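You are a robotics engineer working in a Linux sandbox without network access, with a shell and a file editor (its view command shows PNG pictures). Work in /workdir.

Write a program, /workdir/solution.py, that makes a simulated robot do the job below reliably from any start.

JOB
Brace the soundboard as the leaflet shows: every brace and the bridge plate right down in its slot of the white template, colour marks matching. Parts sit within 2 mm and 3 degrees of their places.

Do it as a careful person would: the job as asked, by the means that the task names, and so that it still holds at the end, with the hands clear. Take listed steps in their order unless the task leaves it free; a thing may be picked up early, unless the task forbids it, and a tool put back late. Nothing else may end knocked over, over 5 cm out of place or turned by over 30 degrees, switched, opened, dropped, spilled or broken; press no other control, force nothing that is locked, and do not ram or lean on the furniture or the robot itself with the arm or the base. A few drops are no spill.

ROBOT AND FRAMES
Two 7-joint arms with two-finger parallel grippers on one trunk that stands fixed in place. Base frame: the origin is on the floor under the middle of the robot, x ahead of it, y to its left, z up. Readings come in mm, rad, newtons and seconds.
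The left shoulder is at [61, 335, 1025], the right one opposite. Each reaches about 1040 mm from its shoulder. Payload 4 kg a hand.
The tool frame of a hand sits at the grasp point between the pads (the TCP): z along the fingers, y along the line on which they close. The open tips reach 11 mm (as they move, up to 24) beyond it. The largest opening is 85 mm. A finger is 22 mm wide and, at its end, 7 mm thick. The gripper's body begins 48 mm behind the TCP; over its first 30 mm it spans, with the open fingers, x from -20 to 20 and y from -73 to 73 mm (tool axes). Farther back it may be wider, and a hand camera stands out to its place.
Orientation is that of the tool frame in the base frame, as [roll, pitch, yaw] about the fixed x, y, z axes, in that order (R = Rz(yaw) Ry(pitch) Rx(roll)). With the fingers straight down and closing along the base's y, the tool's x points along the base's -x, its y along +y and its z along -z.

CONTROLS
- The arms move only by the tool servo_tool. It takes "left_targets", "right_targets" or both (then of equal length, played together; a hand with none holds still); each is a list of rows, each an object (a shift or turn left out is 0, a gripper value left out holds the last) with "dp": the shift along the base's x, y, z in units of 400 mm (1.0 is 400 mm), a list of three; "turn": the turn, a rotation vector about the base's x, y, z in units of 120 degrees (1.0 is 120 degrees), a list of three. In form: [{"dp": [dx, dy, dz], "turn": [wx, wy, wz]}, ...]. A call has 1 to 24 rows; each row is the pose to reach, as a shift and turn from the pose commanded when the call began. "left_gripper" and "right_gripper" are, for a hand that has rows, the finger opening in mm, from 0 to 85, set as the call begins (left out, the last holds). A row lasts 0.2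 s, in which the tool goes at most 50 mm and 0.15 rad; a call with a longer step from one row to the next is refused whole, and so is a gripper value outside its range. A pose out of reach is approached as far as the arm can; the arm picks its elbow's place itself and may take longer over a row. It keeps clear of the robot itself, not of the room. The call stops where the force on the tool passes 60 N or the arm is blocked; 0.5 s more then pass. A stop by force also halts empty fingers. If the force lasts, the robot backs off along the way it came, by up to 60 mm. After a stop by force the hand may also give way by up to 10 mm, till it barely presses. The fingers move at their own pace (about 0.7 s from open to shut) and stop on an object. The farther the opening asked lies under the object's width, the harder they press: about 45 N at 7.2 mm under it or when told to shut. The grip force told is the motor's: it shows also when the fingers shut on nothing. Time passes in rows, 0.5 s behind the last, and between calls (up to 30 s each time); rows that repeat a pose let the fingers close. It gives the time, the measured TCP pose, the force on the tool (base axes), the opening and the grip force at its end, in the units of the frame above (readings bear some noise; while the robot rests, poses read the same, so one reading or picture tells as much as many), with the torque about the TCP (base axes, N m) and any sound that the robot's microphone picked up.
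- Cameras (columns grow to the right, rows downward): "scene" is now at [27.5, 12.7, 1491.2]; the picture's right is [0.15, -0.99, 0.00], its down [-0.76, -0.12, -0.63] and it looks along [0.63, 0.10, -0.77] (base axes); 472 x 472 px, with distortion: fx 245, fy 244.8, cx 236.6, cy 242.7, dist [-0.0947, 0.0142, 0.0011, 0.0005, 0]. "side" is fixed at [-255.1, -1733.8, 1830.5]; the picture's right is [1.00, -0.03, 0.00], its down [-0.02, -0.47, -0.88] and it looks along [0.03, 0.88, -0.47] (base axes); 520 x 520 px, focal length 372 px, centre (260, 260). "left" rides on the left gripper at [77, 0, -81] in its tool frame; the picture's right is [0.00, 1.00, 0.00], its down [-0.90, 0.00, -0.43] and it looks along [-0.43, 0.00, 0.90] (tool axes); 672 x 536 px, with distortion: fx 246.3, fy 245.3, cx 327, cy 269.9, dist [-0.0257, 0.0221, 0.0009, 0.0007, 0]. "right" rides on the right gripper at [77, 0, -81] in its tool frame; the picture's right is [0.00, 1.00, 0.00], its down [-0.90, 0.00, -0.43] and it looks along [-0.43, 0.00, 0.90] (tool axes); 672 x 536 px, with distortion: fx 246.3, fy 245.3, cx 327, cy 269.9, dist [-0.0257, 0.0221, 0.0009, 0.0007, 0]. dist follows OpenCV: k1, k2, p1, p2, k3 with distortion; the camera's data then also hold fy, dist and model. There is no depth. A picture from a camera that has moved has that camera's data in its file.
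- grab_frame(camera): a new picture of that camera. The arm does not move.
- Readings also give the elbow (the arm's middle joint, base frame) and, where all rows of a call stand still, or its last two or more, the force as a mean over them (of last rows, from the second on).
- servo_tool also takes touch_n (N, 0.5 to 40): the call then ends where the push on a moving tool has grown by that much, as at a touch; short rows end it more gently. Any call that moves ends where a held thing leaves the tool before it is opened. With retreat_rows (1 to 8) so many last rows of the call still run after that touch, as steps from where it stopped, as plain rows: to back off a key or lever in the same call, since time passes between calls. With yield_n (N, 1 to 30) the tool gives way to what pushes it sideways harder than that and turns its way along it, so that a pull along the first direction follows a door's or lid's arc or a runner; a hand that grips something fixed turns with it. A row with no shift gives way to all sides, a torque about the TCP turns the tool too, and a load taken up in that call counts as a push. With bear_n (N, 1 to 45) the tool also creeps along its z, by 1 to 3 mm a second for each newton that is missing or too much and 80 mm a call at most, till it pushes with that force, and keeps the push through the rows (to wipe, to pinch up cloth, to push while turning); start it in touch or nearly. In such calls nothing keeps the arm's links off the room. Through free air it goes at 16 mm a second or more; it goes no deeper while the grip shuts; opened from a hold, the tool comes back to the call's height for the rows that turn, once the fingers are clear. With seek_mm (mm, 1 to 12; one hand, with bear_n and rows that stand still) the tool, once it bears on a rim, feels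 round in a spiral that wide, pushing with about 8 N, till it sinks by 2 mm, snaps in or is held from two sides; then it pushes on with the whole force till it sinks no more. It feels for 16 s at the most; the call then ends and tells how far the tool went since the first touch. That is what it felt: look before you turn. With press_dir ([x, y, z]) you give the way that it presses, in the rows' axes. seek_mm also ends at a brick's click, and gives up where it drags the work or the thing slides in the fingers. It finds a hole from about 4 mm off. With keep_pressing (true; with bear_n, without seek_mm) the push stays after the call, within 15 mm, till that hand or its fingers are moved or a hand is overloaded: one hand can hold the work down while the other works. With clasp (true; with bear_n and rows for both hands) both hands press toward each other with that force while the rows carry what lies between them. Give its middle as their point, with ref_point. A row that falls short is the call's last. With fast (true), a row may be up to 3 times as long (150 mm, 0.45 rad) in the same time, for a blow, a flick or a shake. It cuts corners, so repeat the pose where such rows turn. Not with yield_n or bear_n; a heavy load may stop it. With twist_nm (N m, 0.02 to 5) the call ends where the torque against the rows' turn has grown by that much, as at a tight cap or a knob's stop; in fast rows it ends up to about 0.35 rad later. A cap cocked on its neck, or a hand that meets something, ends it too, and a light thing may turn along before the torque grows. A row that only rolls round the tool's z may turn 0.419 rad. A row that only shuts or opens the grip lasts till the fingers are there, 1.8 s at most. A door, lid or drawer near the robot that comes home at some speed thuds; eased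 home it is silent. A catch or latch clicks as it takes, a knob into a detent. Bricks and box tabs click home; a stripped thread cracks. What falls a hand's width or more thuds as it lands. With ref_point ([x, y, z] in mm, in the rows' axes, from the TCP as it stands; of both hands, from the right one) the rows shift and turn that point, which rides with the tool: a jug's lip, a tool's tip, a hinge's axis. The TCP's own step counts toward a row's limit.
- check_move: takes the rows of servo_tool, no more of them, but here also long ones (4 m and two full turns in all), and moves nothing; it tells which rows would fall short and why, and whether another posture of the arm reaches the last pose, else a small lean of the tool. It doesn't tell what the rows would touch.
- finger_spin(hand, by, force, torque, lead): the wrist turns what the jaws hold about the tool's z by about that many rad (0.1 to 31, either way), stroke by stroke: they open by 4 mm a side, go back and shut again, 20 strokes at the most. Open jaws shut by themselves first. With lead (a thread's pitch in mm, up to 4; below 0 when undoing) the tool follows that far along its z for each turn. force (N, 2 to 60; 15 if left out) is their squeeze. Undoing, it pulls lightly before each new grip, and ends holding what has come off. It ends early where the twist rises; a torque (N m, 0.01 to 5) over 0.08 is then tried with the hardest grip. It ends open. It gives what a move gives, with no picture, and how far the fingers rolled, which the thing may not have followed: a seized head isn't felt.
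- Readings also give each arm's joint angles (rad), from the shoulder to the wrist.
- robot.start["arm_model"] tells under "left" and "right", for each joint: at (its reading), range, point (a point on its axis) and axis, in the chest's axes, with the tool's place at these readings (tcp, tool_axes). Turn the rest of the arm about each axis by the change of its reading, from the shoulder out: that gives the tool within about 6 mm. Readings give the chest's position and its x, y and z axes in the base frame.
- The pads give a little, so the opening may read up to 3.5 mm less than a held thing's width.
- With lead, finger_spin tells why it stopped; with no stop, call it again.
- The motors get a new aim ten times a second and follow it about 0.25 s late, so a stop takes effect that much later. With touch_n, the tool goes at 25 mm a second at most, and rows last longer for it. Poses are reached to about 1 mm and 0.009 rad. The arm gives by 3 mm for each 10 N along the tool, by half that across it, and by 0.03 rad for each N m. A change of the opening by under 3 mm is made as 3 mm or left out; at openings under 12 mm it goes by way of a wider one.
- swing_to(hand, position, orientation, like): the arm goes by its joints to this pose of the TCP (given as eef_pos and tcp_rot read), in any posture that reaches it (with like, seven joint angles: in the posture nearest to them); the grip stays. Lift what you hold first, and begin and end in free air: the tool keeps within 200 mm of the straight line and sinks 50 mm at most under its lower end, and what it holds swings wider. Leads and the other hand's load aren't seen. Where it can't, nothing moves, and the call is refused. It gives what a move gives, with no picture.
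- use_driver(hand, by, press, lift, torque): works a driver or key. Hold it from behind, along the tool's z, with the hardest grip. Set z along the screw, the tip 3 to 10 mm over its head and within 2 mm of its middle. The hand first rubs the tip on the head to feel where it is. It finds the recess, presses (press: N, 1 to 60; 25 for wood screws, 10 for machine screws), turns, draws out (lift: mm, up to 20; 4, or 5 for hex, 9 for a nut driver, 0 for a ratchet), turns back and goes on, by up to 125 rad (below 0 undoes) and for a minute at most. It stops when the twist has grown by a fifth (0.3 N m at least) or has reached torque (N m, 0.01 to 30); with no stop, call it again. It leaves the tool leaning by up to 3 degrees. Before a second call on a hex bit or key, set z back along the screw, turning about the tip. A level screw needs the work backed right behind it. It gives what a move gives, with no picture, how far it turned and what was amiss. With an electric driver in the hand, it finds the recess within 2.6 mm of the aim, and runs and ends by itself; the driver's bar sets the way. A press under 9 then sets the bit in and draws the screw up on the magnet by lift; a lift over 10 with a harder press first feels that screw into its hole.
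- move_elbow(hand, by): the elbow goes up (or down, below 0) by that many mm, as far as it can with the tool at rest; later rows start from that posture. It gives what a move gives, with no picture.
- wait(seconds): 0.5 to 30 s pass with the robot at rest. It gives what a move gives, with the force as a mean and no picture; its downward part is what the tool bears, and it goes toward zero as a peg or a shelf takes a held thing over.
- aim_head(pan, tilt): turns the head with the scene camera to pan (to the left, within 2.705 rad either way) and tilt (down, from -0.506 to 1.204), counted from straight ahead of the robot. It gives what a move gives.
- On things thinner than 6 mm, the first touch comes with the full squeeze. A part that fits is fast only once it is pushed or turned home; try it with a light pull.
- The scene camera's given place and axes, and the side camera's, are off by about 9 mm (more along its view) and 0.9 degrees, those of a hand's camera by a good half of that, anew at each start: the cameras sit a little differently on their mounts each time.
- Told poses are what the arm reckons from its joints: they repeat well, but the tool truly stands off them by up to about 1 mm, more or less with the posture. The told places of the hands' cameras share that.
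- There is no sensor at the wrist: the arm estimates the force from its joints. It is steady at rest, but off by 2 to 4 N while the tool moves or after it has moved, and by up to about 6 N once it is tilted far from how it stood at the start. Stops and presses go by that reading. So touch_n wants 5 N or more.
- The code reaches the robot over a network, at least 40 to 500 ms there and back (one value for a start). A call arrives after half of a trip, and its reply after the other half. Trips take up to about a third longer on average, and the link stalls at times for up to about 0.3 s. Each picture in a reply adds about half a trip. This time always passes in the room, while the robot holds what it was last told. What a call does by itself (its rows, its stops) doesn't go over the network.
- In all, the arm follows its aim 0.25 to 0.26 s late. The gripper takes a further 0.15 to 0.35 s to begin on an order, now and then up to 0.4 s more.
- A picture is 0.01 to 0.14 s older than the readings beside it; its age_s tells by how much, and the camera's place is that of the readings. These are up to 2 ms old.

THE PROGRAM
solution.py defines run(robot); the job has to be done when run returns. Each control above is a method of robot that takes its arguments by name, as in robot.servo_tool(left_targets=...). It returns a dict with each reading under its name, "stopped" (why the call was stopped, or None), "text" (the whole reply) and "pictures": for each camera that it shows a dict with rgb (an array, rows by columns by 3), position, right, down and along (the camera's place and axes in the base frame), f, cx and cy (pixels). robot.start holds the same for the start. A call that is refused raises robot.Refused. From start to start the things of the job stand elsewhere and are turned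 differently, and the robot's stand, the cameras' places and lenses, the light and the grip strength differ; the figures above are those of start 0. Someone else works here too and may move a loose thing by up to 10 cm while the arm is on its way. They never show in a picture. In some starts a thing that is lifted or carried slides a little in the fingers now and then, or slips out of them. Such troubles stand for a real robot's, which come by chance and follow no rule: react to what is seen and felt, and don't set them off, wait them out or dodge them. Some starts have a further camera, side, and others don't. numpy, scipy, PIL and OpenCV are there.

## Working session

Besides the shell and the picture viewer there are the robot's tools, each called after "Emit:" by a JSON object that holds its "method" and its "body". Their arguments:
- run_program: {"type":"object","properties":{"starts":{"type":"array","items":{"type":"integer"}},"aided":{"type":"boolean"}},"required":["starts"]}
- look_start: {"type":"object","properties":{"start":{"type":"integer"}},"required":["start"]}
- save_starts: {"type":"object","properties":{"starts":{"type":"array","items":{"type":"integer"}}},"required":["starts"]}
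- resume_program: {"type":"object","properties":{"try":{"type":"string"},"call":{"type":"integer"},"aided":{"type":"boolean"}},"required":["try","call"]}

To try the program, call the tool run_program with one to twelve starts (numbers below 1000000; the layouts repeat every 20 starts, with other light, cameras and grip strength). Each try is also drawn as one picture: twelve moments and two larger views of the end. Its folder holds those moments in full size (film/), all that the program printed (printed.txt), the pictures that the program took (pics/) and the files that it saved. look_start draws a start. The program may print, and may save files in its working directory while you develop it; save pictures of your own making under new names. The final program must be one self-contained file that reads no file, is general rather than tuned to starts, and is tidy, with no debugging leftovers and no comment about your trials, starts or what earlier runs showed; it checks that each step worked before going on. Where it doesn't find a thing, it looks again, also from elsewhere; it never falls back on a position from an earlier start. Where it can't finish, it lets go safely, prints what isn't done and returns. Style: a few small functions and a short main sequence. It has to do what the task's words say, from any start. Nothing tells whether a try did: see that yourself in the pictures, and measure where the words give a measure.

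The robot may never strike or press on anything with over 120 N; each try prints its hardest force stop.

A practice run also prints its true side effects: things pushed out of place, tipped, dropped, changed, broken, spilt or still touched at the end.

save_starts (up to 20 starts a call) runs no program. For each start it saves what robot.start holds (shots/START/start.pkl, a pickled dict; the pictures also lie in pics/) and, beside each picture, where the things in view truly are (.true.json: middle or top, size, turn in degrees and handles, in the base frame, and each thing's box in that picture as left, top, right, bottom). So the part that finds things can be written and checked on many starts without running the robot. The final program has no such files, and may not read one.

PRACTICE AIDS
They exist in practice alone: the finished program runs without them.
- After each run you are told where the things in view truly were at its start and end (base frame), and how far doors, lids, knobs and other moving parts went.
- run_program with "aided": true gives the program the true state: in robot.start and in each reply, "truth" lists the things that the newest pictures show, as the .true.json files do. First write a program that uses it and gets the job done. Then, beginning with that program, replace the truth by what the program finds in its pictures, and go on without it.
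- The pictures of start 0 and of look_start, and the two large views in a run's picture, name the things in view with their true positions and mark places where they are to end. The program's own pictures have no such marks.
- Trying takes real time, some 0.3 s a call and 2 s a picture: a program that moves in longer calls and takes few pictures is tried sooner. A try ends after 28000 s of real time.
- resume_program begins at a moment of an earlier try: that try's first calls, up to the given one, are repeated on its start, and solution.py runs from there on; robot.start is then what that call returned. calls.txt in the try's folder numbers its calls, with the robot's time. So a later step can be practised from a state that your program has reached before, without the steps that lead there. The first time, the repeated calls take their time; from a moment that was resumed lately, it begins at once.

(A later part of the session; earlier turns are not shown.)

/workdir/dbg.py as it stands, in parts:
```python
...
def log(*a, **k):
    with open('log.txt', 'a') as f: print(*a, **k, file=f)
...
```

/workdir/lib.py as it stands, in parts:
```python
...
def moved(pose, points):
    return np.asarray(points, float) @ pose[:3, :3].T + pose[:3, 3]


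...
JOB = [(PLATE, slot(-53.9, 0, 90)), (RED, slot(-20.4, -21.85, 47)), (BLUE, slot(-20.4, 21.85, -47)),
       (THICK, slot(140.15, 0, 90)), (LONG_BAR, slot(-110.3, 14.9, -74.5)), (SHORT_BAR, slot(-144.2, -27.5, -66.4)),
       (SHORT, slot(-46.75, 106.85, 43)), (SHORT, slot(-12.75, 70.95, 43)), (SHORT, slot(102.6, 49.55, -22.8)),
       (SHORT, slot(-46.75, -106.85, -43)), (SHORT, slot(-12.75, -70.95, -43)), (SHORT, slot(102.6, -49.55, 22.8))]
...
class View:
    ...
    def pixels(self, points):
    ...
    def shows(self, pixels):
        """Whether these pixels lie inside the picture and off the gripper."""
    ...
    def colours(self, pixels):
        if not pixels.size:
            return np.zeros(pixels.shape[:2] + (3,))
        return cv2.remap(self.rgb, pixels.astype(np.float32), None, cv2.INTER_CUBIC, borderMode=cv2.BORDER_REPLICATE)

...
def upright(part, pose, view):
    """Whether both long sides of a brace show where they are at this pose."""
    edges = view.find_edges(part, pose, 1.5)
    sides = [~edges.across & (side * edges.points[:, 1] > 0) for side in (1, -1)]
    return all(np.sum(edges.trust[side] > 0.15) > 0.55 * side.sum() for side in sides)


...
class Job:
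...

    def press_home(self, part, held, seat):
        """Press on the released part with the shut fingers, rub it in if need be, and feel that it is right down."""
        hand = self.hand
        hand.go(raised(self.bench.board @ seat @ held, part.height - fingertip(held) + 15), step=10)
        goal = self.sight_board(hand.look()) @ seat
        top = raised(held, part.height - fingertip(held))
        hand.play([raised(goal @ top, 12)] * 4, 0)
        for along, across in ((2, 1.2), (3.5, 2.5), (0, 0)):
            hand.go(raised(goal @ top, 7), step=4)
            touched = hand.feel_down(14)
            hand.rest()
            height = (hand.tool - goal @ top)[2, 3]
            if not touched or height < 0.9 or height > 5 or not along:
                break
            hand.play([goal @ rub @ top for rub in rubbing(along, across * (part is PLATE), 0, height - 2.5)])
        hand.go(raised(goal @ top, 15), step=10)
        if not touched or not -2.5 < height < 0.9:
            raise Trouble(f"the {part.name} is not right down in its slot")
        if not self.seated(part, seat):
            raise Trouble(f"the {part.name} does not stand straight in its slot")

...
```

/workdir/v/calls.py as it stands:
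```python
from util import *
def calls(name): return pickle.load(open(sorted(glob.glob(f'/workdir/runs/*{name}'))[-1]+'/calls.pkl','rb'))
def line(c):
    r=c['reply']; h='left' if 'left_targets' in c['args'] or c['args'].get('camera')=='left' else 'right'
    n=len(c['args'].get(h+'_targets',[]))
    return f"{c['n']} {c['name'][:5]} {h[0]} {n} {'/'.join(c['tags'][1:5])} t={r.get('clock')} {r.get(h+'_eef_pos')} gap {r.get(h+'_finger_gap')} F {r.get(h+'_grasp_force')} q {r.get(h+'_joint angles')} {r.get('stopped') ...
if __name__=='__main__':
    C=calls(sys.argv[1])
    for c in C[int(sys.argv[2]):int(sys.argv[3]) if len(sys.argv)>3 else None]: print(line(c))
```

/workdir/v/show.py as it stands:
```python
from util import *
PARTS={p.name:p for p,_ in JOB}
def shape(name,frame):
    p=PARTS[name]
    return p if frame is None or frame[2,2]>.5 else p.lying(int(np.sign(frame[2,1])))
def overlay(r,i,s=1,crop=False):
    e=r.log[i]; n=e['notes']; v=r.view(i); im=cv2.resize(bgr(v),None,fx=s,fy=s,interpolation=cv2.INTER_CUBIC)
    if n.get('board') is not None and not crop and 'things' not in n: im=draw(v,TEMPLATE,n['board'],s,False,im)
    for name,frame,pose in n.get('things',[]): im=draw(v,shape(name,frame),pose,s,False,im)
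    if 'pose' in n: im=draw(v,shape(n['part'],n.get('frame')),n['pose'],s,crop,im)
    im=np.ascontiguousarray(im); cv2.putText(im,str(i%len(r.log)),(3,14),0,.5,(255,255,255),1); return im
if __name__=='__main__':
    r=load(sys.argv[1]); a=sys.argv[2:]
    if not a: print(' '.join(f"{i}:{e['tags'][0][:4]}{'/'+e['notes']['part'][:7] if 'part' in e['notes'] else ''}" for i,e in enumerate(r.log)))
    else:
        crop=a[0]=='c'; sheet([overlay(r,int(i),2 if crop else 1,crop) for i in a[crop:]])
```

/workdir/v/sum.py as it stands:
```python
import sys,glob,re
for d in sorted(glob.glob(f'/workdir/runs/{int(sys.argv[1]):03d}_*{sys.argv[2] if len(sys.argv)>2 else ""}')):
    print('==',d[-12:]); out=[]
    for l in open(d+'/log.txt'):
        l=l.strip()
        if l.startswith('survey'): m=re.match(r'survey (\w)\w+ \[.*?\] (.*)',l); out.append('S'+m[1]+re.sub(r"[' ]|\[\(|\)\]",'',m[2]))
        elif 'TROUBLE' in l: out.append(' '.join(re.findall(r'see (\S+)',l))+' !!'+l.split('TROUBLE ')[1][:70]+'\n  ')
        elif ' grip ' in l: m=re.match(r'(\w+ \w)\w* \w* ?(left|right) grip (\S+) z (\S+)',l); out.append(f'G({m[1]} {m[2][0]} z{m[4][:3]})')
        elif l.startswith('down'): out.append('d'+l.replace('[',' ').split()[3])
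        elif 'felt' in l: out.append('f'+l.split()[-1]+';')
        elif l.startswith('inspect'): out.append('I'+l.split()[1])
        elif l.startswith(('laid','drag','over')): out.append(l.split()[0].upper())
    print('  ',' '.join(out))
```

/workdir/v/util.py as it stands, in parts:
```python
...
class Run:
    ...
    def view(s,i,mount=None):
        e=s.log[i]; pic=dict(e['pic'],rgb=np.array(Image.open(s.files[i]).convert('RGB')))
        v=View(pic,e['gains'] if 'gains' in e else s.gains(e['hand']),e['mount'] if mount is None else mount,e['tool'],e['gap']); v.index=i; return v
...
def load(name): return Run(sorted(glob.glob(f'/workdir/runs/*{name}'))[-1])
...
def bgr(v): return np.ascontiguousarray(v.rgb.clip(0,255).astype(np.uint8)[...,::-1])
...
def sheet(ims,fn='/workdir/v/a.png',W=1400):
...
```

```bash
cd /workdir/v; python sum.py 36 220; grep -n -A9 "short brace.*grip" ../runs/036_start220/log.txt | cut -c1-150 | grep -v "see " | tail -60; tail -14 ../runs/036_start220/log.txt | cut -c1-150; python show.py 036_start220 | tr ' ' '\n' | grep -n seat | tr '\n' ' '
```

```text
== 036_start220
   Sr6 Sl5 G(bridge p r z757) f-0.48; G(red c l z740) d1.65 f-0.74; G(blue c r z740) d6.2 d2.11 f-0.62; G(thick u r z740) d2.62 f0.08; G(long t l z740) d2.04 f-0.91; G(short t l z740) d1.23 f-0.75; Sl[] Sl[] Sl[] Sr[] Slshortb~,669,555,741 Slshortb,668,554,741 G(short b l z740) d1.7 f-0.79; G(short b r z740) d0.84 f-0.10; G(short b r z741) d1.23 f-0.01; G(short b r z740) d1.93 f-0.76; G(short b l z740) d2.3 f-0.73; G(short b l z740) d0.35 f-0.50; INone
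48:  short brace left grip 1.00 z 740.9 gap 6.5 F 26 [ 0.18  0.47 -5.75]
49-  held 1.00 [ 0.17 -0.01 -0.16  0.03 -0.49  0.07]
50-   down [-0.47  0.06  1.7   2.5  -2.46  2.86]
51-  felt -0.79
52-  seat off 0.29 sides 1.00 short brace pres 1.00
54:  short brace right grip 1.00 z 740.7 gap 6.5 F 25 [0.28 0.29 4.31]
55-  held 0.75 [-0.22 -0.01  1.01  0.07 -0.08  0.05]
56-   down [-0.48  0.07  0.84  1.78  3.05  2.76]
57-  felt -0.10
58-  seat off 0.32 sides 1.00 short brace pres 1.00
60:  short brace right grip 1.00 z 741.0 gap 6.5 F 26 [ 0.29 -0.45  1.55]
61-  held 0.71 [-0.15 -0.01  0.13  0.04 -0.08  0.01]
62-   down [ 0.03  0.04  1.23  2.74 -0.43  4.6 ]
63-  felt -0.01
64-  seat off 0.17 sides 1.00 short brace pres 1.00
66:  short brace right grip 1.00 z 740.8 gap 6.5 F 25 [ 0.17  0.17 -4.89]
67-  held 1.00 [ 0.11 -0.01 -0.18  0.04  0.35 -0.  ]
68-   down [0.1  0.29 1.93 4.98 1.   2.84]
69-  felt -0.76
70-  seat off 0.20 sides 1.00 short brace pres 1.00
72:  short brace left grip 1.00 z 740.8 gap 6.5 F 25 [ 0.05 -0.35  6.57]
73-  held 1.00 [ 0.03  0.   -0.29 -0.    0.04 -0.  ]
74-   down [ 0.25 -0.18  2.3  -0.77 -1.42 -1.79]
75-  felt -0.73
76-  seat off 0.12 sides 1.00 short brace pres 1.00
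78:  short brace left grip 1.00 z 740.6 gap 6.5 F 26 [-0.2  -0.31  4.31]
79-  held 1.00 [-0.2   0.01  0.06 -0.05  0.73  0.07]
80-   down [-0.11  0.27  0.35 -1.11 -1.66 -0.09]
81-  felt -0.50
82-  seat off 0.43 sides 0.73 short brace pres 1.00
83-  seat off 0.40 sides 1.00 red cross brace pres 1.00
84-  seat off 0.41 sides 1.00 long tone bar pres 1.00
85-  seat off 0.24 sides 1.00 short tone bar pres 1.00
86-  seat off 0.36 sides 1.00 short brace pres 1.00
87-  seat off 0.22 sides 1.00 short brace pres 1.00
  seat off 0.43 sides 0.73 short brace pres 1.00
  seat off 0.40 sides 1.00 red cross brace pres 1.00
  seat off 0.41 sides 1.00 long tone bar pres 1.00
  seat off 0.24 sides 1.00 short tone bar pres 1.00
  seat off 0.36 sides 1.00 short brace pres 1.00
  seat off 0.22 sides 1.00 short brace pres 1.00
  seat off 0.38 sides 0.73 short brace pres 1.00
  seat off 0.76 sides 0.42 bridge plate pres 1.00
  seat off 0.37 sides 0.79 blue cross brace pres 1.00
  seat off 0.51 sides 1.00 thick upper brace pres 1.00
  seat off 0.27 sides 1.00 short brace pres 1.00
  seat off 0.24 sides 1.00 short brace pres 1.00
  seat off 0.27 sides 1.00 short brace pres 1.00
inspect None [1. 1. 1. 1. 1. 1. 1. 1. 1. 1. 1. 1.]
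28:23:seat/bridge 40:30:seat/red 52:37:seat/blue 64:44:seat/thick 76:51:seat/long 88:58:seat/short 118:83:seat/short 130:90:seat/short 142:97:seat/short 154:104:seat/short 166:111:seat/short 178:118:seat/short 180:119:seat/red 182:120:seat/long 184:121:seat/short 186:122:seat/short 188:123:seat/short 190:124:seat/short 192:125:seat/bridge 194:126:seat/blue 196:127:seat/thick 198:128:seat/short 200:129:seat/short 202:130:seat/short 
```

View /workdir/runs/036_start220/film.png

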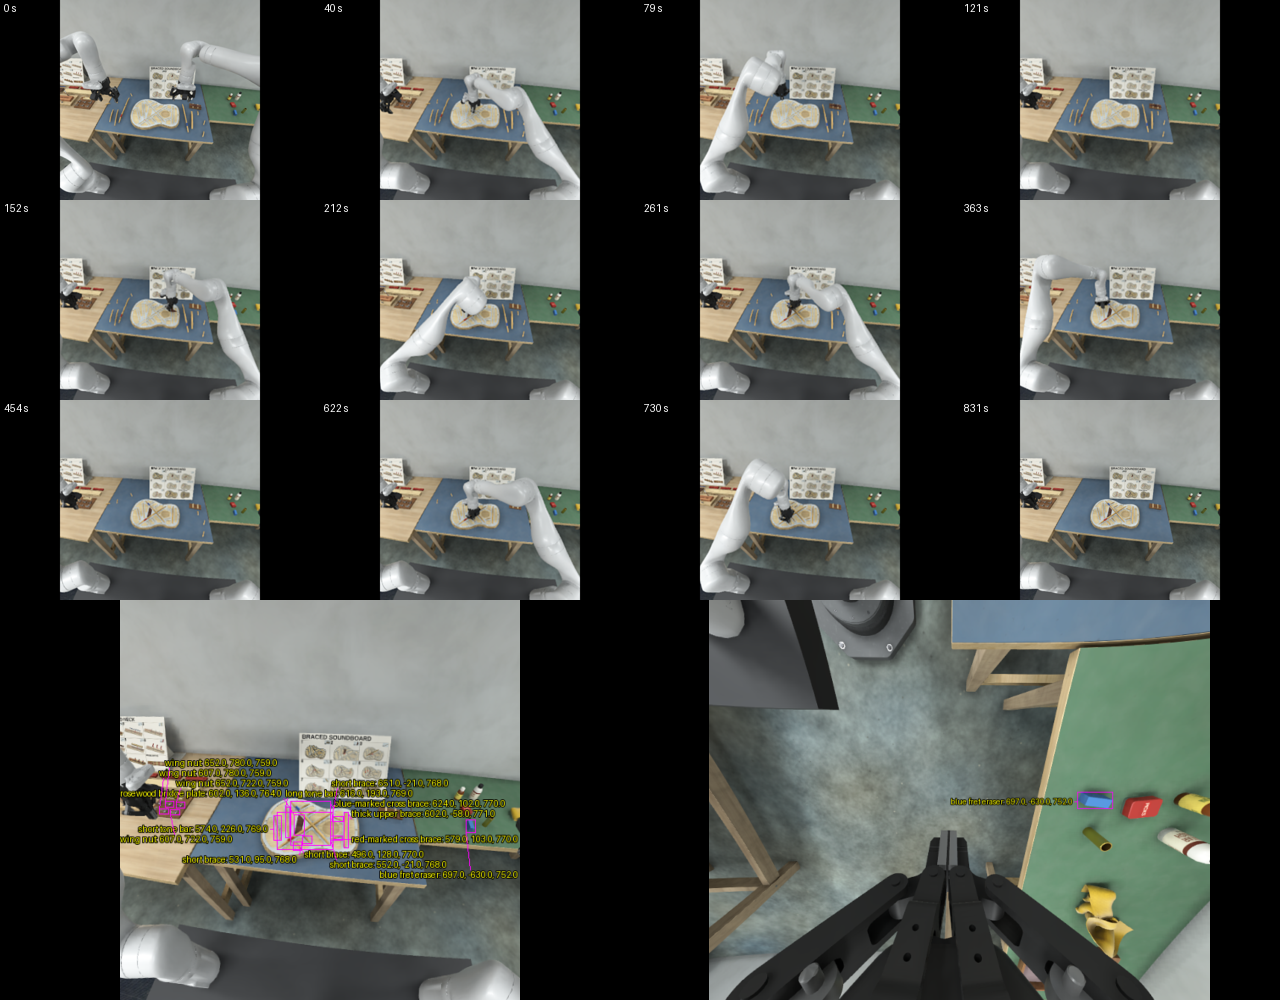

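```bash
cd /workdir/v; python - <<'E'
from show import *
from calls import *
ims=[]
for name,ks in (('036_start220',(115,116,117,118,124,123)),('033_start204',None)):
    r=load(name)
    if ks is None:
        ks=[i for i,e in enumerate(r.log) if e['tags'][0]=='press_home'][-6:]
    for i in ks:
        v=r.view(i); im=cv2.resize(bgr(v)[170:350,270:385],None,fx=2,fy=2,interpolation=cv2.INTER_CUBIC); cv2.putText(im,str(i),(3,14),0,.5,(255,0,0),1); ims.append(im)
sheet(ims)
r=load('036_start220'); C=calls('036_start220')
for c in C[r.log[116]['call']-1:r.log[118]['call']+1]: print(line(c)[:125], c['reply'].get('left_contact_force'),c['reply'].get('left_tcp_rot'))
E
```

```text
535 grab_ l 0 insert/work_on/step/persist t=None None gap None F None q None None None None
536 servo l 8 play/slide/lower_brace/insert t=722.1 [493.1, 127.4, 793.1] gap 6.5 F 24.9 q [0.73, 0.824, 0.644, 1.681, -0.745 [-2.6, 0.5, 8.0] [3.14, 0.167, 0.824]
537 wait r 0 rest/lower_brace/insert/work_on t=723.2 [399.2, -560.7, 1010.0] gap 0.0 F 20.9 q [-0.714, 0.29, -0.15, 1.639, 0. [-2.7, 0.4, 8.1] [3.14, 0.167, 0.824]
538 servo l 1 play/set_gap/insert/work_on t=725.1 [492.9, 127.3, 793.3] gap 13.0 F 0.0 q [0.73, 0.824, 0.644, 1.681, -0.744,  [-0.5, -0.2, -0.5] [3.141, 0.167, 0.824]
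539 servo l 3 play/go/press_home/insert t=726.3 [492.5, 127.8, 814.9] gap 13.0 F 0.0 q [0.738, 0.787, 0.661, 1.669, -0.712, 1 [-0.4, 0.3, -2.1] [3.14, 0.167, 0.824]
540 wait r 0 insert/work_on/step/persist t=727.3 [399.4, -560.6, 1009.9] gap 0.0 F 20.9 q [-0.714, 0.29, -0.15, 1.639, 0.045, [-0.2, 0.3, -2.1] [3.141, 0.169, 0.824]
541 grab_ l 0 insert/work_on/step/persist t=None None gap None F None q None None None None
542 servo l 4 play/press_home/insert/work_on t=728.9 [493.0, 127.6, 811.6] gap 0.0 F 20.7 q [0.737, 0.792, 0.658, 1.67, -0.71 [-0.8, -0.1, -0.7] [3.141, 0.169, 0.824]
543 servo l 2 play/go/press_home/insert t=729.9 [492.7, 127.6, 806.9] gap 0.0 F 20.4 q [0.733, 0.799, 0.653, 1.674, -0.723, 1 [0.3, 0.7, -0.7] [3.141, 0.169, 0.824]
544 servo l 10 play/slide/feel_down/press_home t=732.3 [492.9, 127.4, 799.3] gap 0.0 F 16.1 q [0.728, 0.812, 0.642, 1.677, -0 [0.1, 0.6, 0.0] [3.141, 0.169, 0.824]
545 wait r 0 rest/press_home/insert/work_on t=733.4 [399.4, -560.7, 1009.9] gap 0.0 F 20.9 q [-0.714, 0.29, -0.15, 1.639, 0.0 [0.1, 0.4, 0.1] [3.141, 0.169, 0.824]
546 servo l 2 play/go/press_home/insert t=734.4 [492.6, 127.7, 814.3] gap 0.0 F 21.1 q [0.737, 0.785, 0.654, 1.669, -0.709, 1 [-0.3, 1.1, -1.7] [3.141, 0.167, 0.824]
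547 wait r 0 press_home/insert/work_on/step t=735.4 [399.4, -560.6, 1009.9] gap 0.0 F 21.1 q [-0.714, 0.29, -0.15, 1.639, 0.0 [-0.4, 1.0, -2.0] [3.141, 0.169, 0.824]
548 grab_ l 0 press_home/insert/work_on/step t=None None gap None F None q None None None None
549 servo l 1 play/go/travel/travel t=736.5 [492.3, 127.0, 837.5] gap 0.0 F 21.4 q [0.747, 0.747, 0.672, 1.651, -0.675, 1.072 [-1.1, 0.5, -1.6] [3.14, 0.167, 0.824]
```

View /workdir/v/a.png

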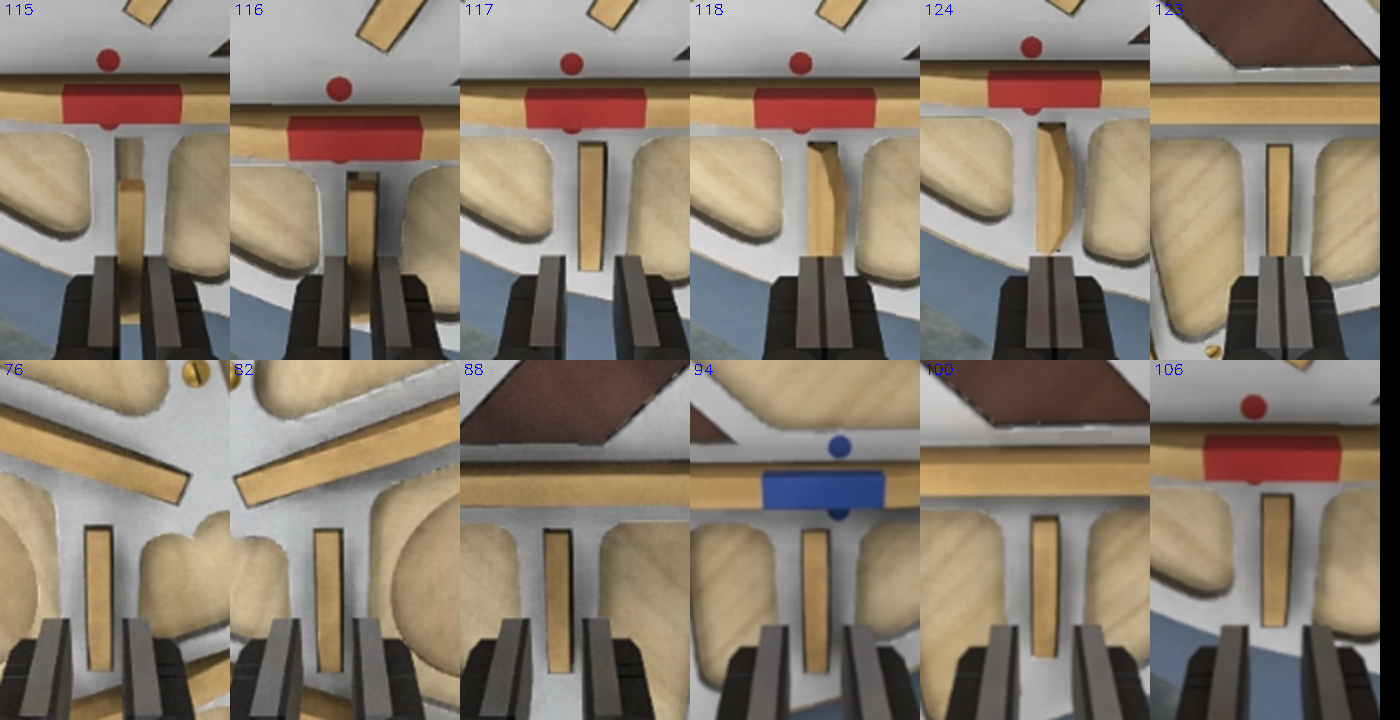

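```bash
cd /workdir/v; python - <<'E'
from calls import *
rows=[]
for d in sorted(glob.glob('/workdir/runs/03[3-6]_*')):
    C=pickle.load(open(d+'/calls.pkl','rb'))
    for k,c in enumerate(C):
        if c['name']=='servo_tool' and 'feel_down' in c['tags'] and 'press_home' in c['tags']:
            h='left' if 'left_targets' in c['args'] else 'right'; r=c['reply']; p=C[k-1]['reply']; n=C[k+1]['reply']
            R=Rotation.from_euler('xyz',r[h+'_tcp_rot']).as_matrix(); tilt=np.degrees(np.arcsin(R[2,0]))
            rows.append((d[-3:],c['n'],h[0],round(tilt),r[h+'_eef_pos'],p[h+'_grasp_force'],r[h+'_grasp_force'],n[h+'_grasp_force'],r[h+'_finger_gap'],r[h+'_contact_force'][2]))
print(len(rows), 'tilted',sum(abs(r[3])>2 for r in rows))
for r in rows:
    if abs(r[3])>2 or abs(r[5]-r[6])>2.5: print(r)
E
```

```text
467 tilted 28
('200', 104, 'r', -5, [603.4, 136.2, 790.5], 20.4, 15.1, 15.0, 0.0, 1.6)
('200', 137, 'l', 0, [580.9, 102.6, 801.5], 19.7, 15.3, 19.1, 0.0, 1.2)
('200', 198, 'r', 5, [625.0, 103.1, 802.3], 19.7, 15.3, 19.7, 0.0, 3.0)
('200', 262, 'l', 0, [617.4, 192.1, 799.5], 19.9, 15.6, 14.9, 0.0, -1.0)
('200', 325, 'l', 0, [709.0, 130.1, 797.7], 20.4, 15.2, 19.9, 0.0, -0.1)
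('200', 358, 'r', 0, [651.1, -20.6, 797.6], 20.4, 15.4, 15.1, 0.0, 2.9)
('200', 389, 'r', 0, [552.2, -20.3, 797.5], 19.7, 15.3, 14.7, 0.0, 2.9)
('200', 424, 'r', 0, [531.3, 94.8, 797.6], 20.2, 15.5, 19.6, 0.0, 0.8)
('200', 458, 'l', -5, [674.1, 93.2, 798.4], 20.3, 14.4, 15.4, 0.0, -0.4)
('200', 492, 'l', -10, [493.6, 126.6, 799.1], 19.5, 15.2, 15.4, 0.0, -0.2)
('202', 101, 'r', 0, [501.6, -13.8, 789.9], 17.6, 12.0, 11.9, 0.0, 2.8)
('202', 208, 'l', -1, [480.5, -48.9, 801.7], 17.4, 12.4, 17.2, 0.0, 2.5)
('202', 369, 'l', 0, [474.4, 76.8, 799.1], 17.1, 12.1, 12.2, 0.0, 1.9)
('202', 456, 'r', 0, [552.1, -170.6, 797.7], 17.7, 12.2, 17.7, 0.0, 0.3)
('202', 486, 'r', 0, [573.4, -54.8, 797.9], 17.7, 11.8, 17.0, 0.0, 2.3)
('202', 517, 'r', 0, [452.1, -171.2, 797.8], 17.4, 11.6, 12.5, 0.0, 2.7)
('202', 550, 'l', 0, [608.8, -20.6, 797.6], 18.0, 12.3, 17.8, 0.0, 1.6)
('202', 586, 'l', 0, [431.8, -56.0, 797.6], 17.5, 12.0, 12.3, 0.0, 1.7)
('202', 619, 'l', 1, [396.5, -20.6, 797.7], 17.5, 12.5, 11.9, 0.0, 1.5)
('203', 110, 'r', 0, [452.2, 135.6, 789.6], 20.5, 16.2, 16.3, 0.0, 0.5)
('203', 142, 'l', 0, [428.4, 102.1, 801.0], 20.7, 16.2, 20.4, 0.0, 0.9)
('203', 270, 'l', 0, [424.5, 227.1, 798.9], 20.5, 16.1, 15.6, 0.0, 0.8)
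('203', 302, 'l', 0, [558.0, 128.2, 796.6], 20.8, 16.4, 16.7, 0.0, 1.8)
('203', 429, 'r', 0, [401.1, -20.7, 797.2], 20.7, 16.0, 15.7, 0.0, 2.2)
('203', 464, 'l', 0, [379.7, 94.5, 797.1], 21.0, 16.5, 16.2, 0.0, 2.1)
('203', 496, 'l', 0, [342.6, 129.1, 797.1], 21.3, 17.1, 16.2, 0.0, 0.8)
('204', 189, 'l', 0, [602.6, 86.5, 789.5], 22.7, 19.8, 20.3, 0.0, 0.5)
('204', 221, 'l', 0, [579.8, 53.4, 801.4], 24.5, 20.5, 24.0, 0.0, 0.9)
('204', 255, 'r', 1, [624.0, 53.7, 801.7], 24.1, 20.2, 20.1, 0.0, 1.1)
('204', 381, 'r', 0, [651.5, -70.3, 797.6], 24.1, 19.9, 19.9, 0.0, 1.7)
('204', 444, 'r', 0, [531.4, 45.6, 797.6], 23.9, 19.5, 20.4, 0.0, 1.1)
('204', 479, 'l', -1, [709.0, 79.2, 797.0], 24.2, 19.6, 19.7, 0.0, 0.3)
('204', 514, 'l', -5, [673.6, 44.4, 798.0], 22.0, 20.0, 19.8, 0.0, 0.2)
('204', 548, 'l', -15, [493.6, 78.1, 799.1], 24.4, 19.8, 19.5, 0.0, 2.0)
('205', 101, 'r', 0, [452.2, 136.0, 789.7], 31.5, 28.7, 29.0, 0.0, 2.0)
('205', 267, 'l', 0, [425.3, 226.1, 799.5], 31.3, 28.5, 28.8, 0.0, 2.8)
('205', 426, 'r', 0, [380.4, 94.3, 797.4], 31.3, 28.6, 31.3, 0.0, 1.5)
('205', 460, 'l', 0, [345.3, 129.9, 797.6], 31.4, 28.7, 28.9, 0.0, 2.3)
('206', 274, 'l', 0, [573.4, 175.9, 800.1], 33.6, 30.8, 31.0, 0.0, 1.0)
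('206', 405, 'r', -10, [674.8, 43.2, 798.9], 33.4, 30.8, 30.5, 0.0, 1.1)
('206', 473, 'l', -15, [494.4, 77.3, 802.5], 32.5, 30.8, 30.8, 0.0, 0.7)
('206', 477, 'l', -15, [494.4, 77.6, 802.5], 31.2, 31.1, 31.6, 0.0, 0.9)
('206', 481, 'l', -15, [493.6, 77.5, 800.0], 32.9, 30.2, 30.6, 0.0, 2.1)
('209', 103, 'r', 0, [501.8, 86.3, 790.0], 24.2, 19.8, 24.4, 0.0, 3.7)
('209', 199, 'r', 0, [502.1, -108.1, 802.5], 23.2, 19.8, 19.8, 0.0, -0.9)
('209', 232, 'l', 0, [517.4, 143.2, 799.8], 24.0, 19.6, 20.3, 0.0, 1.1)
('209', 299, 'l', 0, [473.5, 176.4, 799.4], 24.2, 20.8, 20.3, 0.0, 1.0)
('209', 330, 'l', 0, [609.1, 78.9, 797.5], 24.0, 20.0, 20.1, 0.0, 1.5)
('209', 394, 'r', 0, [573.3, 45.3, 797.8], 24.2, 20.7, 24.1, 0.0, 0.7)
('209', 461, 'l', 0, [430.8, 44.4, 797.5], 24.2, 20.0, 20.1, 0.0, 1.6)
('209', 493, 'l', 0, [395.6, 79.1, 797.5], 24.2, 19.5, 24.1, 0.0, 0.8)
('213', 440, 'l', 0, [330.5, 143.5, 797.6], 33.3, 30.7, 32.5, 0.0, 2.2)
('215', 102, 'r', 0, [502.9, 36.0, 790.9], 31.8, 28.9, 29.3, 0.0, 1.7)
('215', 200, 'r', 0, [501.9, -158.6, 803.7], 31.6, 28.4, 28.6, 0.0, 1.7)
('215', 425, 'l', 0, [431.3, -4.7, 797.8], 32.1, 28.3, 28.7, 0.0, 1.5)
('215', 459, 'l', 0, [395.3, 29.5, 797.8], 31.5, 28.5, 28.5, 0.0, 0.8)
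('219', 267, 'l', 0, [474.7, 126.8, 799.5], 33.3, 30.7, 31.0, 0.0, 2.0)
('167', 112, 'r', 0, [551.2, 35.1, 789.5], 32.1, 29.3, 29.8, 0.0, 2.0)
('167', 287, 'l', 0, [523.4, 127.3, 799.6], 32.6, 29.7, 30.1, 0.0, -1.3)
('167', 359, 'r', 0, [622.3, -4.8, 797.2], 32.5, 29.9, 30.1, 0.0, 0.0)
('167', 449, 'l', 0, [659.1, 29.0, 797.4], 32.4, 29.7, 32.3, 0.0, 0.6)
('167', 485, 'l', 0, [480.5, -5.2, 797.6], 32.2, 29.7, 29.9, 0.0, -1.5)
('168', 425, 'r', 0, [620.7, -4.0, 797.3], 32.5, 29.6, 29.9, 0.0, 2.7)
('168', 919, 'l', 0, [444.7, 29.3, 797.4], 32.0, 29.2, 29.8, 0.0, 0.5)
('170', 106, 'r', -30, [596.9, 135.5, 792.3], 20.9, 17.7, 17.7, 0.0, 1.0)
('170', 143, 'l', 0, [580.7, 101.0, 801.7], 21.9, 18.4, 22.6, 0.0, 1.3)
('170', 212, 'r', 5, [625.3, 102.7, 802.7], 22.9, 18.1, 22.4, 0.0, -0.3)
('170', 362, 'r', 0, [602.2, -59.1, 802.9], 22.6, 18.2, 22.8, 0.0, 2.0)
('170', 583, 'l', 0, [708.6, 128.8, 797.5], 22.3, 18.2, 17.9, 0.0, 1.1)
('170', 618, 'r', 1, [652.0, -20.7, 797.6], 22.1, 17.8, 18.2, 0.0, -0.1)
('170', 683, 'r', 1, [531.7, 94.7, 797.6], 22.7, 18.2, 17.7, 0.0, 0.1)
('170', 719, 'l', 0, [671.6, 94.3, 797.5], 22.9, 17.8, 17.6, 0.0, 1.2)
('170', 756, 'l', 0, [495.2, 128.7, 797.4], 22.5, 18.1, 17.4, 0.0, 1.1)
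('171', 113, 'r', -10, [554.8, 136.5, 791.2], 28.0, 25.4, 25.6, 0.0, 1.4)
('171', 217, 'l', 0, [531.5, 102.1, 801.8], 28.7, 24.7, 28.4, 0.0, -0.2)
('171', 365, 'l', -1, [525.5, 226.6, 800.1], 27.6, 24.8, 28.0, 0.0, 0.4)
('171', 401, 'l', 0, [660.5, 128.2, 797.8], 28.1, 24.6, 24.5, 0.0, 0.1)
('221', 104, 'r', 0, [453.0, 135.9, 789.2], 26.6, 23.1, 22.6, 0.0, 0.8)
('221', 275, 'l', 1, [467.1, 192.3, 799.7], 26.4, 22.9, 23.0, 0.0, 2.0)
('221', 343, 'l', 0, [558.1, 129.9, 797.4], 26.5, 23.3, 26.4, 0.0, 0.1)
('221', 381, 'l', 0, [522.6, 94.3, 797.5], 26.6, 22.8, 22.6, 0.0, -0.7)
('221', 415, 'r', 0, [500.9, -21.5, 797.1], 27.0, 22.9, 22.9, 0.0, 1.3)
('221', 447, 'r', 0, [402.4, -22.1, 797.1], 26.3, 23.2, 22.7, 0.0, 0.9)
('221', 482, 'r', 0, [380.6, 94.8, 796.9], 26.3, 23.0, 26.2, 0.0, 1.8)
('221', 518, 'l', -1, [345.0, 128.9, 797.5], 26.2, 23.0, 22.9, 0.0, 1.2)
('227', 520, 'l', 0, [502.0, -121.4, 797.3], 34.2, 31.7, 32.3, 0.0, 2.3)
('228', 104, 'r', 0, [552.3, 36.4, 790.0], 22.5, 18.2, 18.5, 0.0, -0.8)
('228', 242, 'l', 0, [564.4, 92.7, 799.2], 22.2, 18.0, 18.1, 0.0, 2.8)
('228', 274, 'l', 0, [523.9, 126.6, 799.3], 22.3, 18.6, 18.0, 0.0, 2.8)
('228', 308, 'l', 0, [659.3, 29.1, 797.2], 22.0, 18.1, 17.5, 0.0, 2.2)
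('228', 343, 'r', 0, [601.5, -121.4, 797.7], 23.2, 18.4, 22.5, 0.0, 0.3)
('228', 376, 'r', 0, [622.4, -5.9, 797.7], 22.0, 17.5, 22.5, 0.0, 0.3)
('228', 412, 'r', 1, [501.0, -121.3, 797.9], 22.3, 18.2, 18.2, 0.0, -0.4)
('228', 449, 'l', 1, [480.8, -5.0, 797.3], 22.7, 18.0, 17.7, 0.0, 1.0)
('228', 485, 'l', 1, [444.7, 29.0, 797.4], 22.4, 17.9, 18.4, 0.0, 3.1)
('230', 108, 'r', -30, [596.0, 135.6, 792.1], 17.2, 12.1, 12.0, 0.0, 0.1)
('230', 179, 'l', 0, [579.6, 102.5, 801.8], 16.8, 12.5, 17.4, 0.0, 0.9)
('230', 217, 'r', 5, [624.3, 102.8, 802.5], 17.1, 16.8, 16.9, 0.0, 1.8)
('230', 283, 'l', 0, [616.5, 192.5, 799.7], 16.7, 12.2, 12.2, 0.0, 2.1)
('230', 389, 'r', 0, [651.3, -20.6, 797.8], 18.0, 11.9, 11.7, 0.0, 1.2)
('230', 454, 'r', 0, [529.6, 94.0, 797.6], 17.4, 12.1, 11.8, 0.0, 1.3)
('230', 490, 'l', -1, [672.1, 93.9, 798.1], 18.2, 12.6, 17.9, 0.0, 2.6)
('230', 526, 'l', 0, [494.7, 128.8, 797.7], 17.4, 11.8, 12.4, 0.0, 0.0)
('231', 109, 'r', -10, [555.8, 137.5, 791.4], 21.2, 18.9, 18.6, 0.0, -0.1)
('231', 212, 'r', 0, [551.2, -57.9, 802.6], 22.7, 18.8, 22.0, 0.0, 1.0)
('231', 278, 'l', 0, [524.5, 226.5, 799.5], 23.4, 18.9, 18.6, 0.0, -0.4)
('231', 314, 'l', 0, [657.9, 129.9, 797.6], 23.4, 18.4, 19.2, 0.0, -0.1)
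('231', 416, 'r', 0, [500.8, -20.4, 797.8], 23.3, 18.8, 19.0, 0.0, 1.0)
('231', 453, 'l', 0, [481.5, 94.7, 797.6], 23.6, 19.5, 23.5, 0.0, -0.4)
('231', 487, 'l', 0, [445.1, 129.1, 797.6], 23.2, 18.8, 18.6, 0.0, -0.9)
('231', 548, 'l', 0, [523.8, 226.8, 799.8], 23.0, 18.8, 23.1, 0.0, -1.1)
('232', 104, 'r', -19, [602.0, 136.1, 791.3], 34.6, 33.9, 33.8, 0.0, -1.5)
('232', 175, 'r', 5, [622.2, 102.5, 801.8], 35.6, 34.5, 33.8, 0.0, 5.6)
('232', 511, 'l', -10, [674.2, 92.1, 799.0], 35.2, 33.8, 33.8, 0.0, 0.3)
('232', 547, 'l', -25, [498.0, 129.5, 800.5], 35.5, 33.1, 34.1, 0.0, 4.5)
('234', 111, 'r', 0, [551.5, 136.5, 790.1], 20.7, 15.5, 15.8, 0.0, 3.0)
('234', 247, 'l', 0, [566.7, 193.3, 799.4], 20.3, 15.7, 16.2, 0.0, -1.1)
('234', 315, 'l', 0, [658.0, 128.8, 797.3], 21.3, 15.9, 16.3, 0.0, -2.5)
('234', 352, 'l', 0, [622.6, 96.3, 797.4], 20.8, 16.1, 20.9, 0.0, 0.4)
('234', 387, 'r', 0, [601.6, -21.1, 797.9], 21.1, 15.9, 21.4, 0.0, 3.0)
('234', 419, 'r', 0, [501.1, -20.2, 797.7], 20.7, 15.9, 15.8, 0.0, 2.1)
('234', 452, 'r', 0, [480.4, 95.1, 797.7], 21.7, 16.5, 21.3, 0.0, 1.6)
('234', 489, 'l', -5, [444.3, 128.2, 798.5], 21.1, 20.1, 15.9, 0.0, -0.9)
('236', 388, 'r', 0, [573.5, 45.0, 797.5], 32.4, 29.7, 31.8, 0.0, -0.2)
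('236', 458, 'l', 0, [432.2, 44.3, 798.1], 32.2, 29.4, 30.0, 0.0, 0.5)
('237', 110, 'r', 0, [503.0, 36.5, 789.8], 26.3, 22.9, 23.1, 0.0, 3.7)
('237', 176, 'r', 0, [522.8, 3.3, 801.3], 26.6, 22.7, 24.3, 0.0, 3.6)
('237', 251, 'l', 0, [516.5, 92.3, 799.6], 26.7, 23.1, 23.1, 0.0, 0.7)
('237', 288, 'l', 0, [474.2, 126.2, 799.4], 26.7, 22.9, 26.4, 0.0, 0.1)
('237', 322, 'r', 0, [551.6, -120.0, 797.5], 27.2, 22.8, 23.1, 0.0, 2.4)
('237', 354, 'r', 0, [572.5, -5.5, 797.6], 26.2, 23.2, 23.3, 0.0, 2.2)
('237', 387, 'r', 0, [608.9, 29.0, 797.8], 26.4, 22.7, 22.7, 0.0, 1.7)
('237', 494, 'l', 1, [451.7, -120.7, 797.7], 26.2, 22.7, 23.3, 0.0, 0.4)
('220', 106, 'r', -5, [602.8, 136.6, 790.9], 20.9, 15.8, 16.2, 0.0, 3.0)
('220', 140, 'l', 0, [579.7, 102.6, 802.1], 20.5, 16.0, 20.7, 0.0, 1.3)
('220', 176, 'r', 5, [623.5, 102.6, 802.8], 20.7, 15.5, 20.4, 0.0, 2.1)
('220', 243, 'l', 0, [616.9, 193.0, 799.7], 20.9, 15.9, 16.4, 0.0, -0.5)
('220', 277, 'l', 0, [574.3, 226.7, 799.8], 20.9, 15.8, 20.8, 0.0, -0.9)
('220', 371, 'l', 0, [709.7, 128.6, 797.8], 20.5, 16.1, 16.3, 0.0, 0.1)
('220', 406, 'r', 0, [650.9, -21.0, 797.8], 21.0, 15.7, 15.8, 0.0, 1.3)
('220', 472, 'r', 0, [530.8, 94.6, 797.7], 21.3, 16.4, 20.8, 0.0, 2.0)
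('220', 508, 'l', -4, [674.8, 93.8, 798.7], 21.0, 16.1, 16.3, 0.0, 1.2)
('220', 544, 'l', -10, [492.9, 127.4, 799.3], 20.4, 16.1, 16.3, 0.0, 0.0)
('222', 102, 'r', 0, [502.6, -13.7, 789.8], 31.3, 28.7, 28.5, 0.0, -0.2)
('222', 273, 'l', 0, [473.7, 76.8, 799.4], 31.6, 28.5, 29.1, 0.0, 1.8)
('222', 479, 'l', 0, [394.7, -21.0, 797.5], 31.4, 28.6, 29.0, 0.0, 1.9)
('223', 105, 'r', 0, [452.4, 136.1, 790.1], 19.5, 13.3, 14.6, 0.0, 3.5)
('223', 141, 'l', -1, [428.8, 103.3, 801.4], 18.8, 14.3, 18.7, 0.0, 3.0)
('223', 177, 'r', 0, [474.1, 102.0, 802.2], 18.6, 14.0, 14.4, 0.0, 2.7)
('223', 287, 'l', 0, [466.2, 192.6, 799.4], 19.1, 14.0, 14.6, 0.0, 2.8)
('223', 353, 'l', 0, [559.4, 129.6, 797.3], 19.3, 15.6, 19.7, 0.0, 2.4)
('223', 388, 'r', 0, [500.9, -20.0, 797.8], 19.8, 13.9, 19.3, 0.0, 2.1)
('223', 455, 'r', 1, [402.4, -20.7, 797.7], 19.3, 14.1, 14.2, 0.0, 3.0)
('223', 492, 'l', 0, [379.9, 95.3, 797.3], 19.5, 14.3, 14.3, 0.0, 2.5)
('223', 572, 'l', 0, [344.8, 129.3, 797.1], 19.6, 13.7, 14.5, 0.0, 3.0)
('224', 451, 'l', -4, [673.7, 44.3, 797.2], 35.1, 32.9, 32.6, 0.0, 1.5)
('224', 525, 'l', 0, [495.7, 80.1, 796.8], 34.8, 32.2, 33.1, 0.0, 0.3)
('225', 109, 'r', 0, [450.7, 136.2, 790.0], 24.6, 20.3, 19.9, 0.0, 1.1)
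('225', 278, 'l', 0, [467.3, 191.6, 799.5], 23.6, 19.9, 20.4, 0.0, 1.4)
('225', 312, 'l', 0, [422.8, 226.8, 799.4], 24.7, 20.3, 19.8, 0.0, 1.1)
('225', 346, 'l', 0, [560.1, 129.1, 797.5], 24.3, 19.9, 20.2, 0.0, 1.2)
('225', 417, 'r', 0, [501.0, -20.9, 797.8], 24.1, 20.1, 20.3, 0.0, 2.5)
('225', 454, 'r', 0, [402.1, -19.8, 797.9], 24.7, 20.3, 20.0, 0.0, 2.9)
('225', 488, 'r', 0, [380.8, 94.1, 797.8], 24.2, 20.0, 19.5, 0.0, 1.7)
('225', 524, 'l', 1, [344.9, 128.5, 797.7], 24.2, 20.0, 20.0, 0.0, 0.7)
('226', 489, 'l', -15, [494.2, 77.9, 799.4], 35.1, 34.1, 33.9, 0.0, 0.0)
('229', 108, 'r', 0, [501.9, 86.5, 790.0], 18.5, 12.0, 12.3, 0.0, -0.3)
('229', 245, 'l', 0, [516.2, 141.6, 799.5], 17.5, 11.6, 12.2, 0.0, 2.1)
('229', 310, 'l', 0, [608.9, 79.2, 797.4], 17.7, 12.4, 11.9, 0.0, 2.7)
('229', 346, 'r', 0, [551.7, -70.1, 797.5], 17.2, 11.9, 12.1, 0.0, 1.4)
('229', 448, 'r', 0, [451.8, -70.7, 797.6], 17.7, 12.3, 11.7, 0.0, 0.5)
('229', 519, 'l', 0, [394.6, 78.8, 797.7], 17.8, 12.2, 11.8, 0.0, 0.4)
('233', 109, 'r', -1, [401.0, 186.9, 789.9], 19.5, 13.8, 13.9, 0.0, -0.2)
('233', 177, 'l', 1, [422.8, 151.6, 801.9], 18.9, 13.9, 19.1, 0.0, 2.3)
('233', 282, 'l', 0, [376.5, 276.6, 800.0], 19.0, 14.2, 14.3, 0.0, 2.0)
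('233', 318, 'l', 0, [508.3, 179.6, 797.0], 19.1, 14.5, 14.2, 0.0, 2.1)
('233', 390, 'r', 0, [451.1, 30.3, 797.4], 19.7, 14.2, 14.0, 0.0, -0.2)
('233', 422, 'r', 0, [352.0, 28.3, 797.5], 19.1, 14.0, 13.9, 0.0, -0.3)
('233', 459, 'l', 0, [330.7, 145.3, 797.2], 19.3, 14.1, 14.4, 0.0, 1.6)
('233', 494, 'l', 0, [294.8, 179.4, 797.2], 19.6, 14.5, 19.7, 0.0, 1.8)
('235', 109, 'r', 0, [501.6, 36.0, 789.8], 30.7, 27.8, 28.1, 0.0, 1.3)
('235', 190, 'r', 0, [523.9, 2.2, 801.6], 30.8, 27.5, 27.8, 0.0, 1.4)
('235', 259, 'l', 0, [516.3, 92.8, 799.2], 30.7, 27.9, 30.7, 0.0, 2.6)
('235', 291, 'l', 0, [474.8, 126.4, 799.2], 30.5, 27.8, 28.0, 0.0, 1.3)
('235', 392, 'r', 0, [572.7, -4.6, 797.7], 30.7, 27.5, 30.3, 0.0, -0.4)
('239', 172, 'l', 0, [481.7, 1.5, 801.6], 30.6, 27.7, 28.1, 0.0, 1.8)
('239', 238, 'r', 0, [501.1, -158.1, 802.3], 30.7, 27.8, 30.1, 0.0, 3.2)
('239', 271, 'l', 0, [517.0, 92.1, 799.3], 30.6, 27.7, 28.0, 0.0, -0.1)
('239', 305, 'l', 0, [474.4, 125.9, 799.6], 30.5, 27.9, 30.0, 0.0, 1.5)
('239', 442, 'l', 0, [431.4, -5.6, 797.4], 30.5, 27.6, 30.3, 0.0, 1.4)
('251', 112, 'r', -10, [553.6, 136.2, 791.1], 29.6, 25.7, 25.5, 0.0, 1.2)
('251', 181, 'r', -1, [573.6, 102.1, 801.4], 28.8, 25.9, 25.6, 0.0, 2.0)
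('251', 250, 'l', 0, [566.7, 192.4, 799.8], 28.8, 25.2, 29.0, 0.0, 0.5)
('251', 285, 'l', 0, [522.3, 226.4, 799.9], 28.8, 25.7, 26.1, 0.0, 0.9)
('251', 321, 'l', 0, [660.6, 129.4, 797.9], 28.6, 25.8, 28.9, 0.0, 0.8)
('251', 359, 'r', 0, [602.5, -21.1, 797.3], 28.8, 26.0, 28.9, 0.0, 1.3)
('251', 391, 'r', 0, [623.3, 94.6, 797.1], 29.0, 26.1, 25.5, 0.0, 1.8)
('251', 424, 'r', 1, [502.1, -21.2, 797.2], 29.0, 25.7, 25.7, 0.0, 1.0)
('257', 415, 'l', 0, [431.4, -5.5, 797.7], 33.2, 30.3, 33.2, 0.0, 3.5)
```

```bash
cd /workdir/v; cat > flank.py <<'E'
from show import *
from multiprocessing import Pool
def flank(part,pose,view,off):
    out=[]
    for side in (1,-1):
        px=view.pixels(moved(pose,[(x,side*(part.width/2+off),part.height) for x in range(-14,15,2)]))
        px=px[view.shows(px)]
        if not len(px): return 9
        r,_,b=view.colours(px[None])[0].mean(0); out.append(r/b)
    return round(float(max(out)),2)
def one(d):
    r=load(d.split('/')[-1]); F=[]
    for i,e in enumerate(r.log):
        if e['tags'][0] in('check_seat','seated') and 'pose' in e['notes'] and e['notes']['part']!='bridge plate':
            n=e['notes']; b=n['board']; v=r.view(i); p=PARTS[n['part']]
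            k=min(range(12),key=lambda k:np.linalg.norm((b@JOB[k][1]-n['pose'])[:3,3]))
            F.append((d[-3:],i,k,upright(p,n['pose'],v),[flank(p,b@JOB[k][1],v,o) for o in (1.5,2,2.5)]))
    return F
with Pool(2) as P: F=sum(P.map(one,sorted(glob.glob('/workdir/runs/03[4-9]_*'))),[])
print(len(F))
print('lean'); [print(f) for f in F if not f[3]]
print('up'); [print(f) for f in sorted([f for f in F if f[3]],key=lambda f:-f[4][1])[:12]]
E
python flank.py
```

```text
442
lean
('161', 65, 6, False, [1.82, 1.75, 1.62])
('161', 88, 6, False, [1.84, 1.79, 1.64])
('161', 141, 10, False, [1.6, 1.41, 1.18])
('167', 79, 6, False, [1.71, 1.54, 1.35])
('167', 94, 10, False, [1.94, 1.82, 1.68])
('167', 125, 11, False, [1.89, 1.85, 1.78])
('168', 67, 5, False, [2.03, 2.1, 2.08])
('168', 88, 7, False, [2.22, 2.12, 2.05])
('168', 125, 7, False, [1.82, 1.75, 1.58])
('168', 170, 10, False, [1.82, 1.68, 1.52])
('170', 52, 3, False, [2.01, 2.0, 1.95])
('170', 60, 3, False, [1.99, 1.98, 1.99])
('170', 84, 4, False, [1.99, 2.0, 1.97])
('170', 120, 5, False, [1.91, 1.93, 2.0])
('171', 62, 4, False, [2.0, 1.99, 1.96])
('171', 76, 6, False, [1.73, 1.51, 1.28])
('171', 98, 7, False, [1.95, 1.94, 1.9])
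up
('220', 118, 9, True, [2.15, 2.1, 2.05])
('220', 124, 9, True, [2.14, 2.03, 1.93])
('257', 65, 8, True, [1.15, 1.1, 1.09])
('257', 110, 8, True, [1.18, 1.1, 1.09])
('236', 30, 1, True, [1.21, 1.09, 1.04])
('239', 45, 2, True, [1.09, 1.09, 1.08])
('170', 134, 8, True, [1.1, 1.07, 1.06])
('227', 45, 2, True, [1.09, 1.07, 1.06])
('231', 37, 2, True, [1.1, 1.07, 1.07])
('231', 128, 5, True, [1.2, 1.07, 1.04])
('232', 58, 4, True, [1.23, 1.07, 1.05])
('233', 37, 2, True, [1.07, 1.07, 1.08])
```

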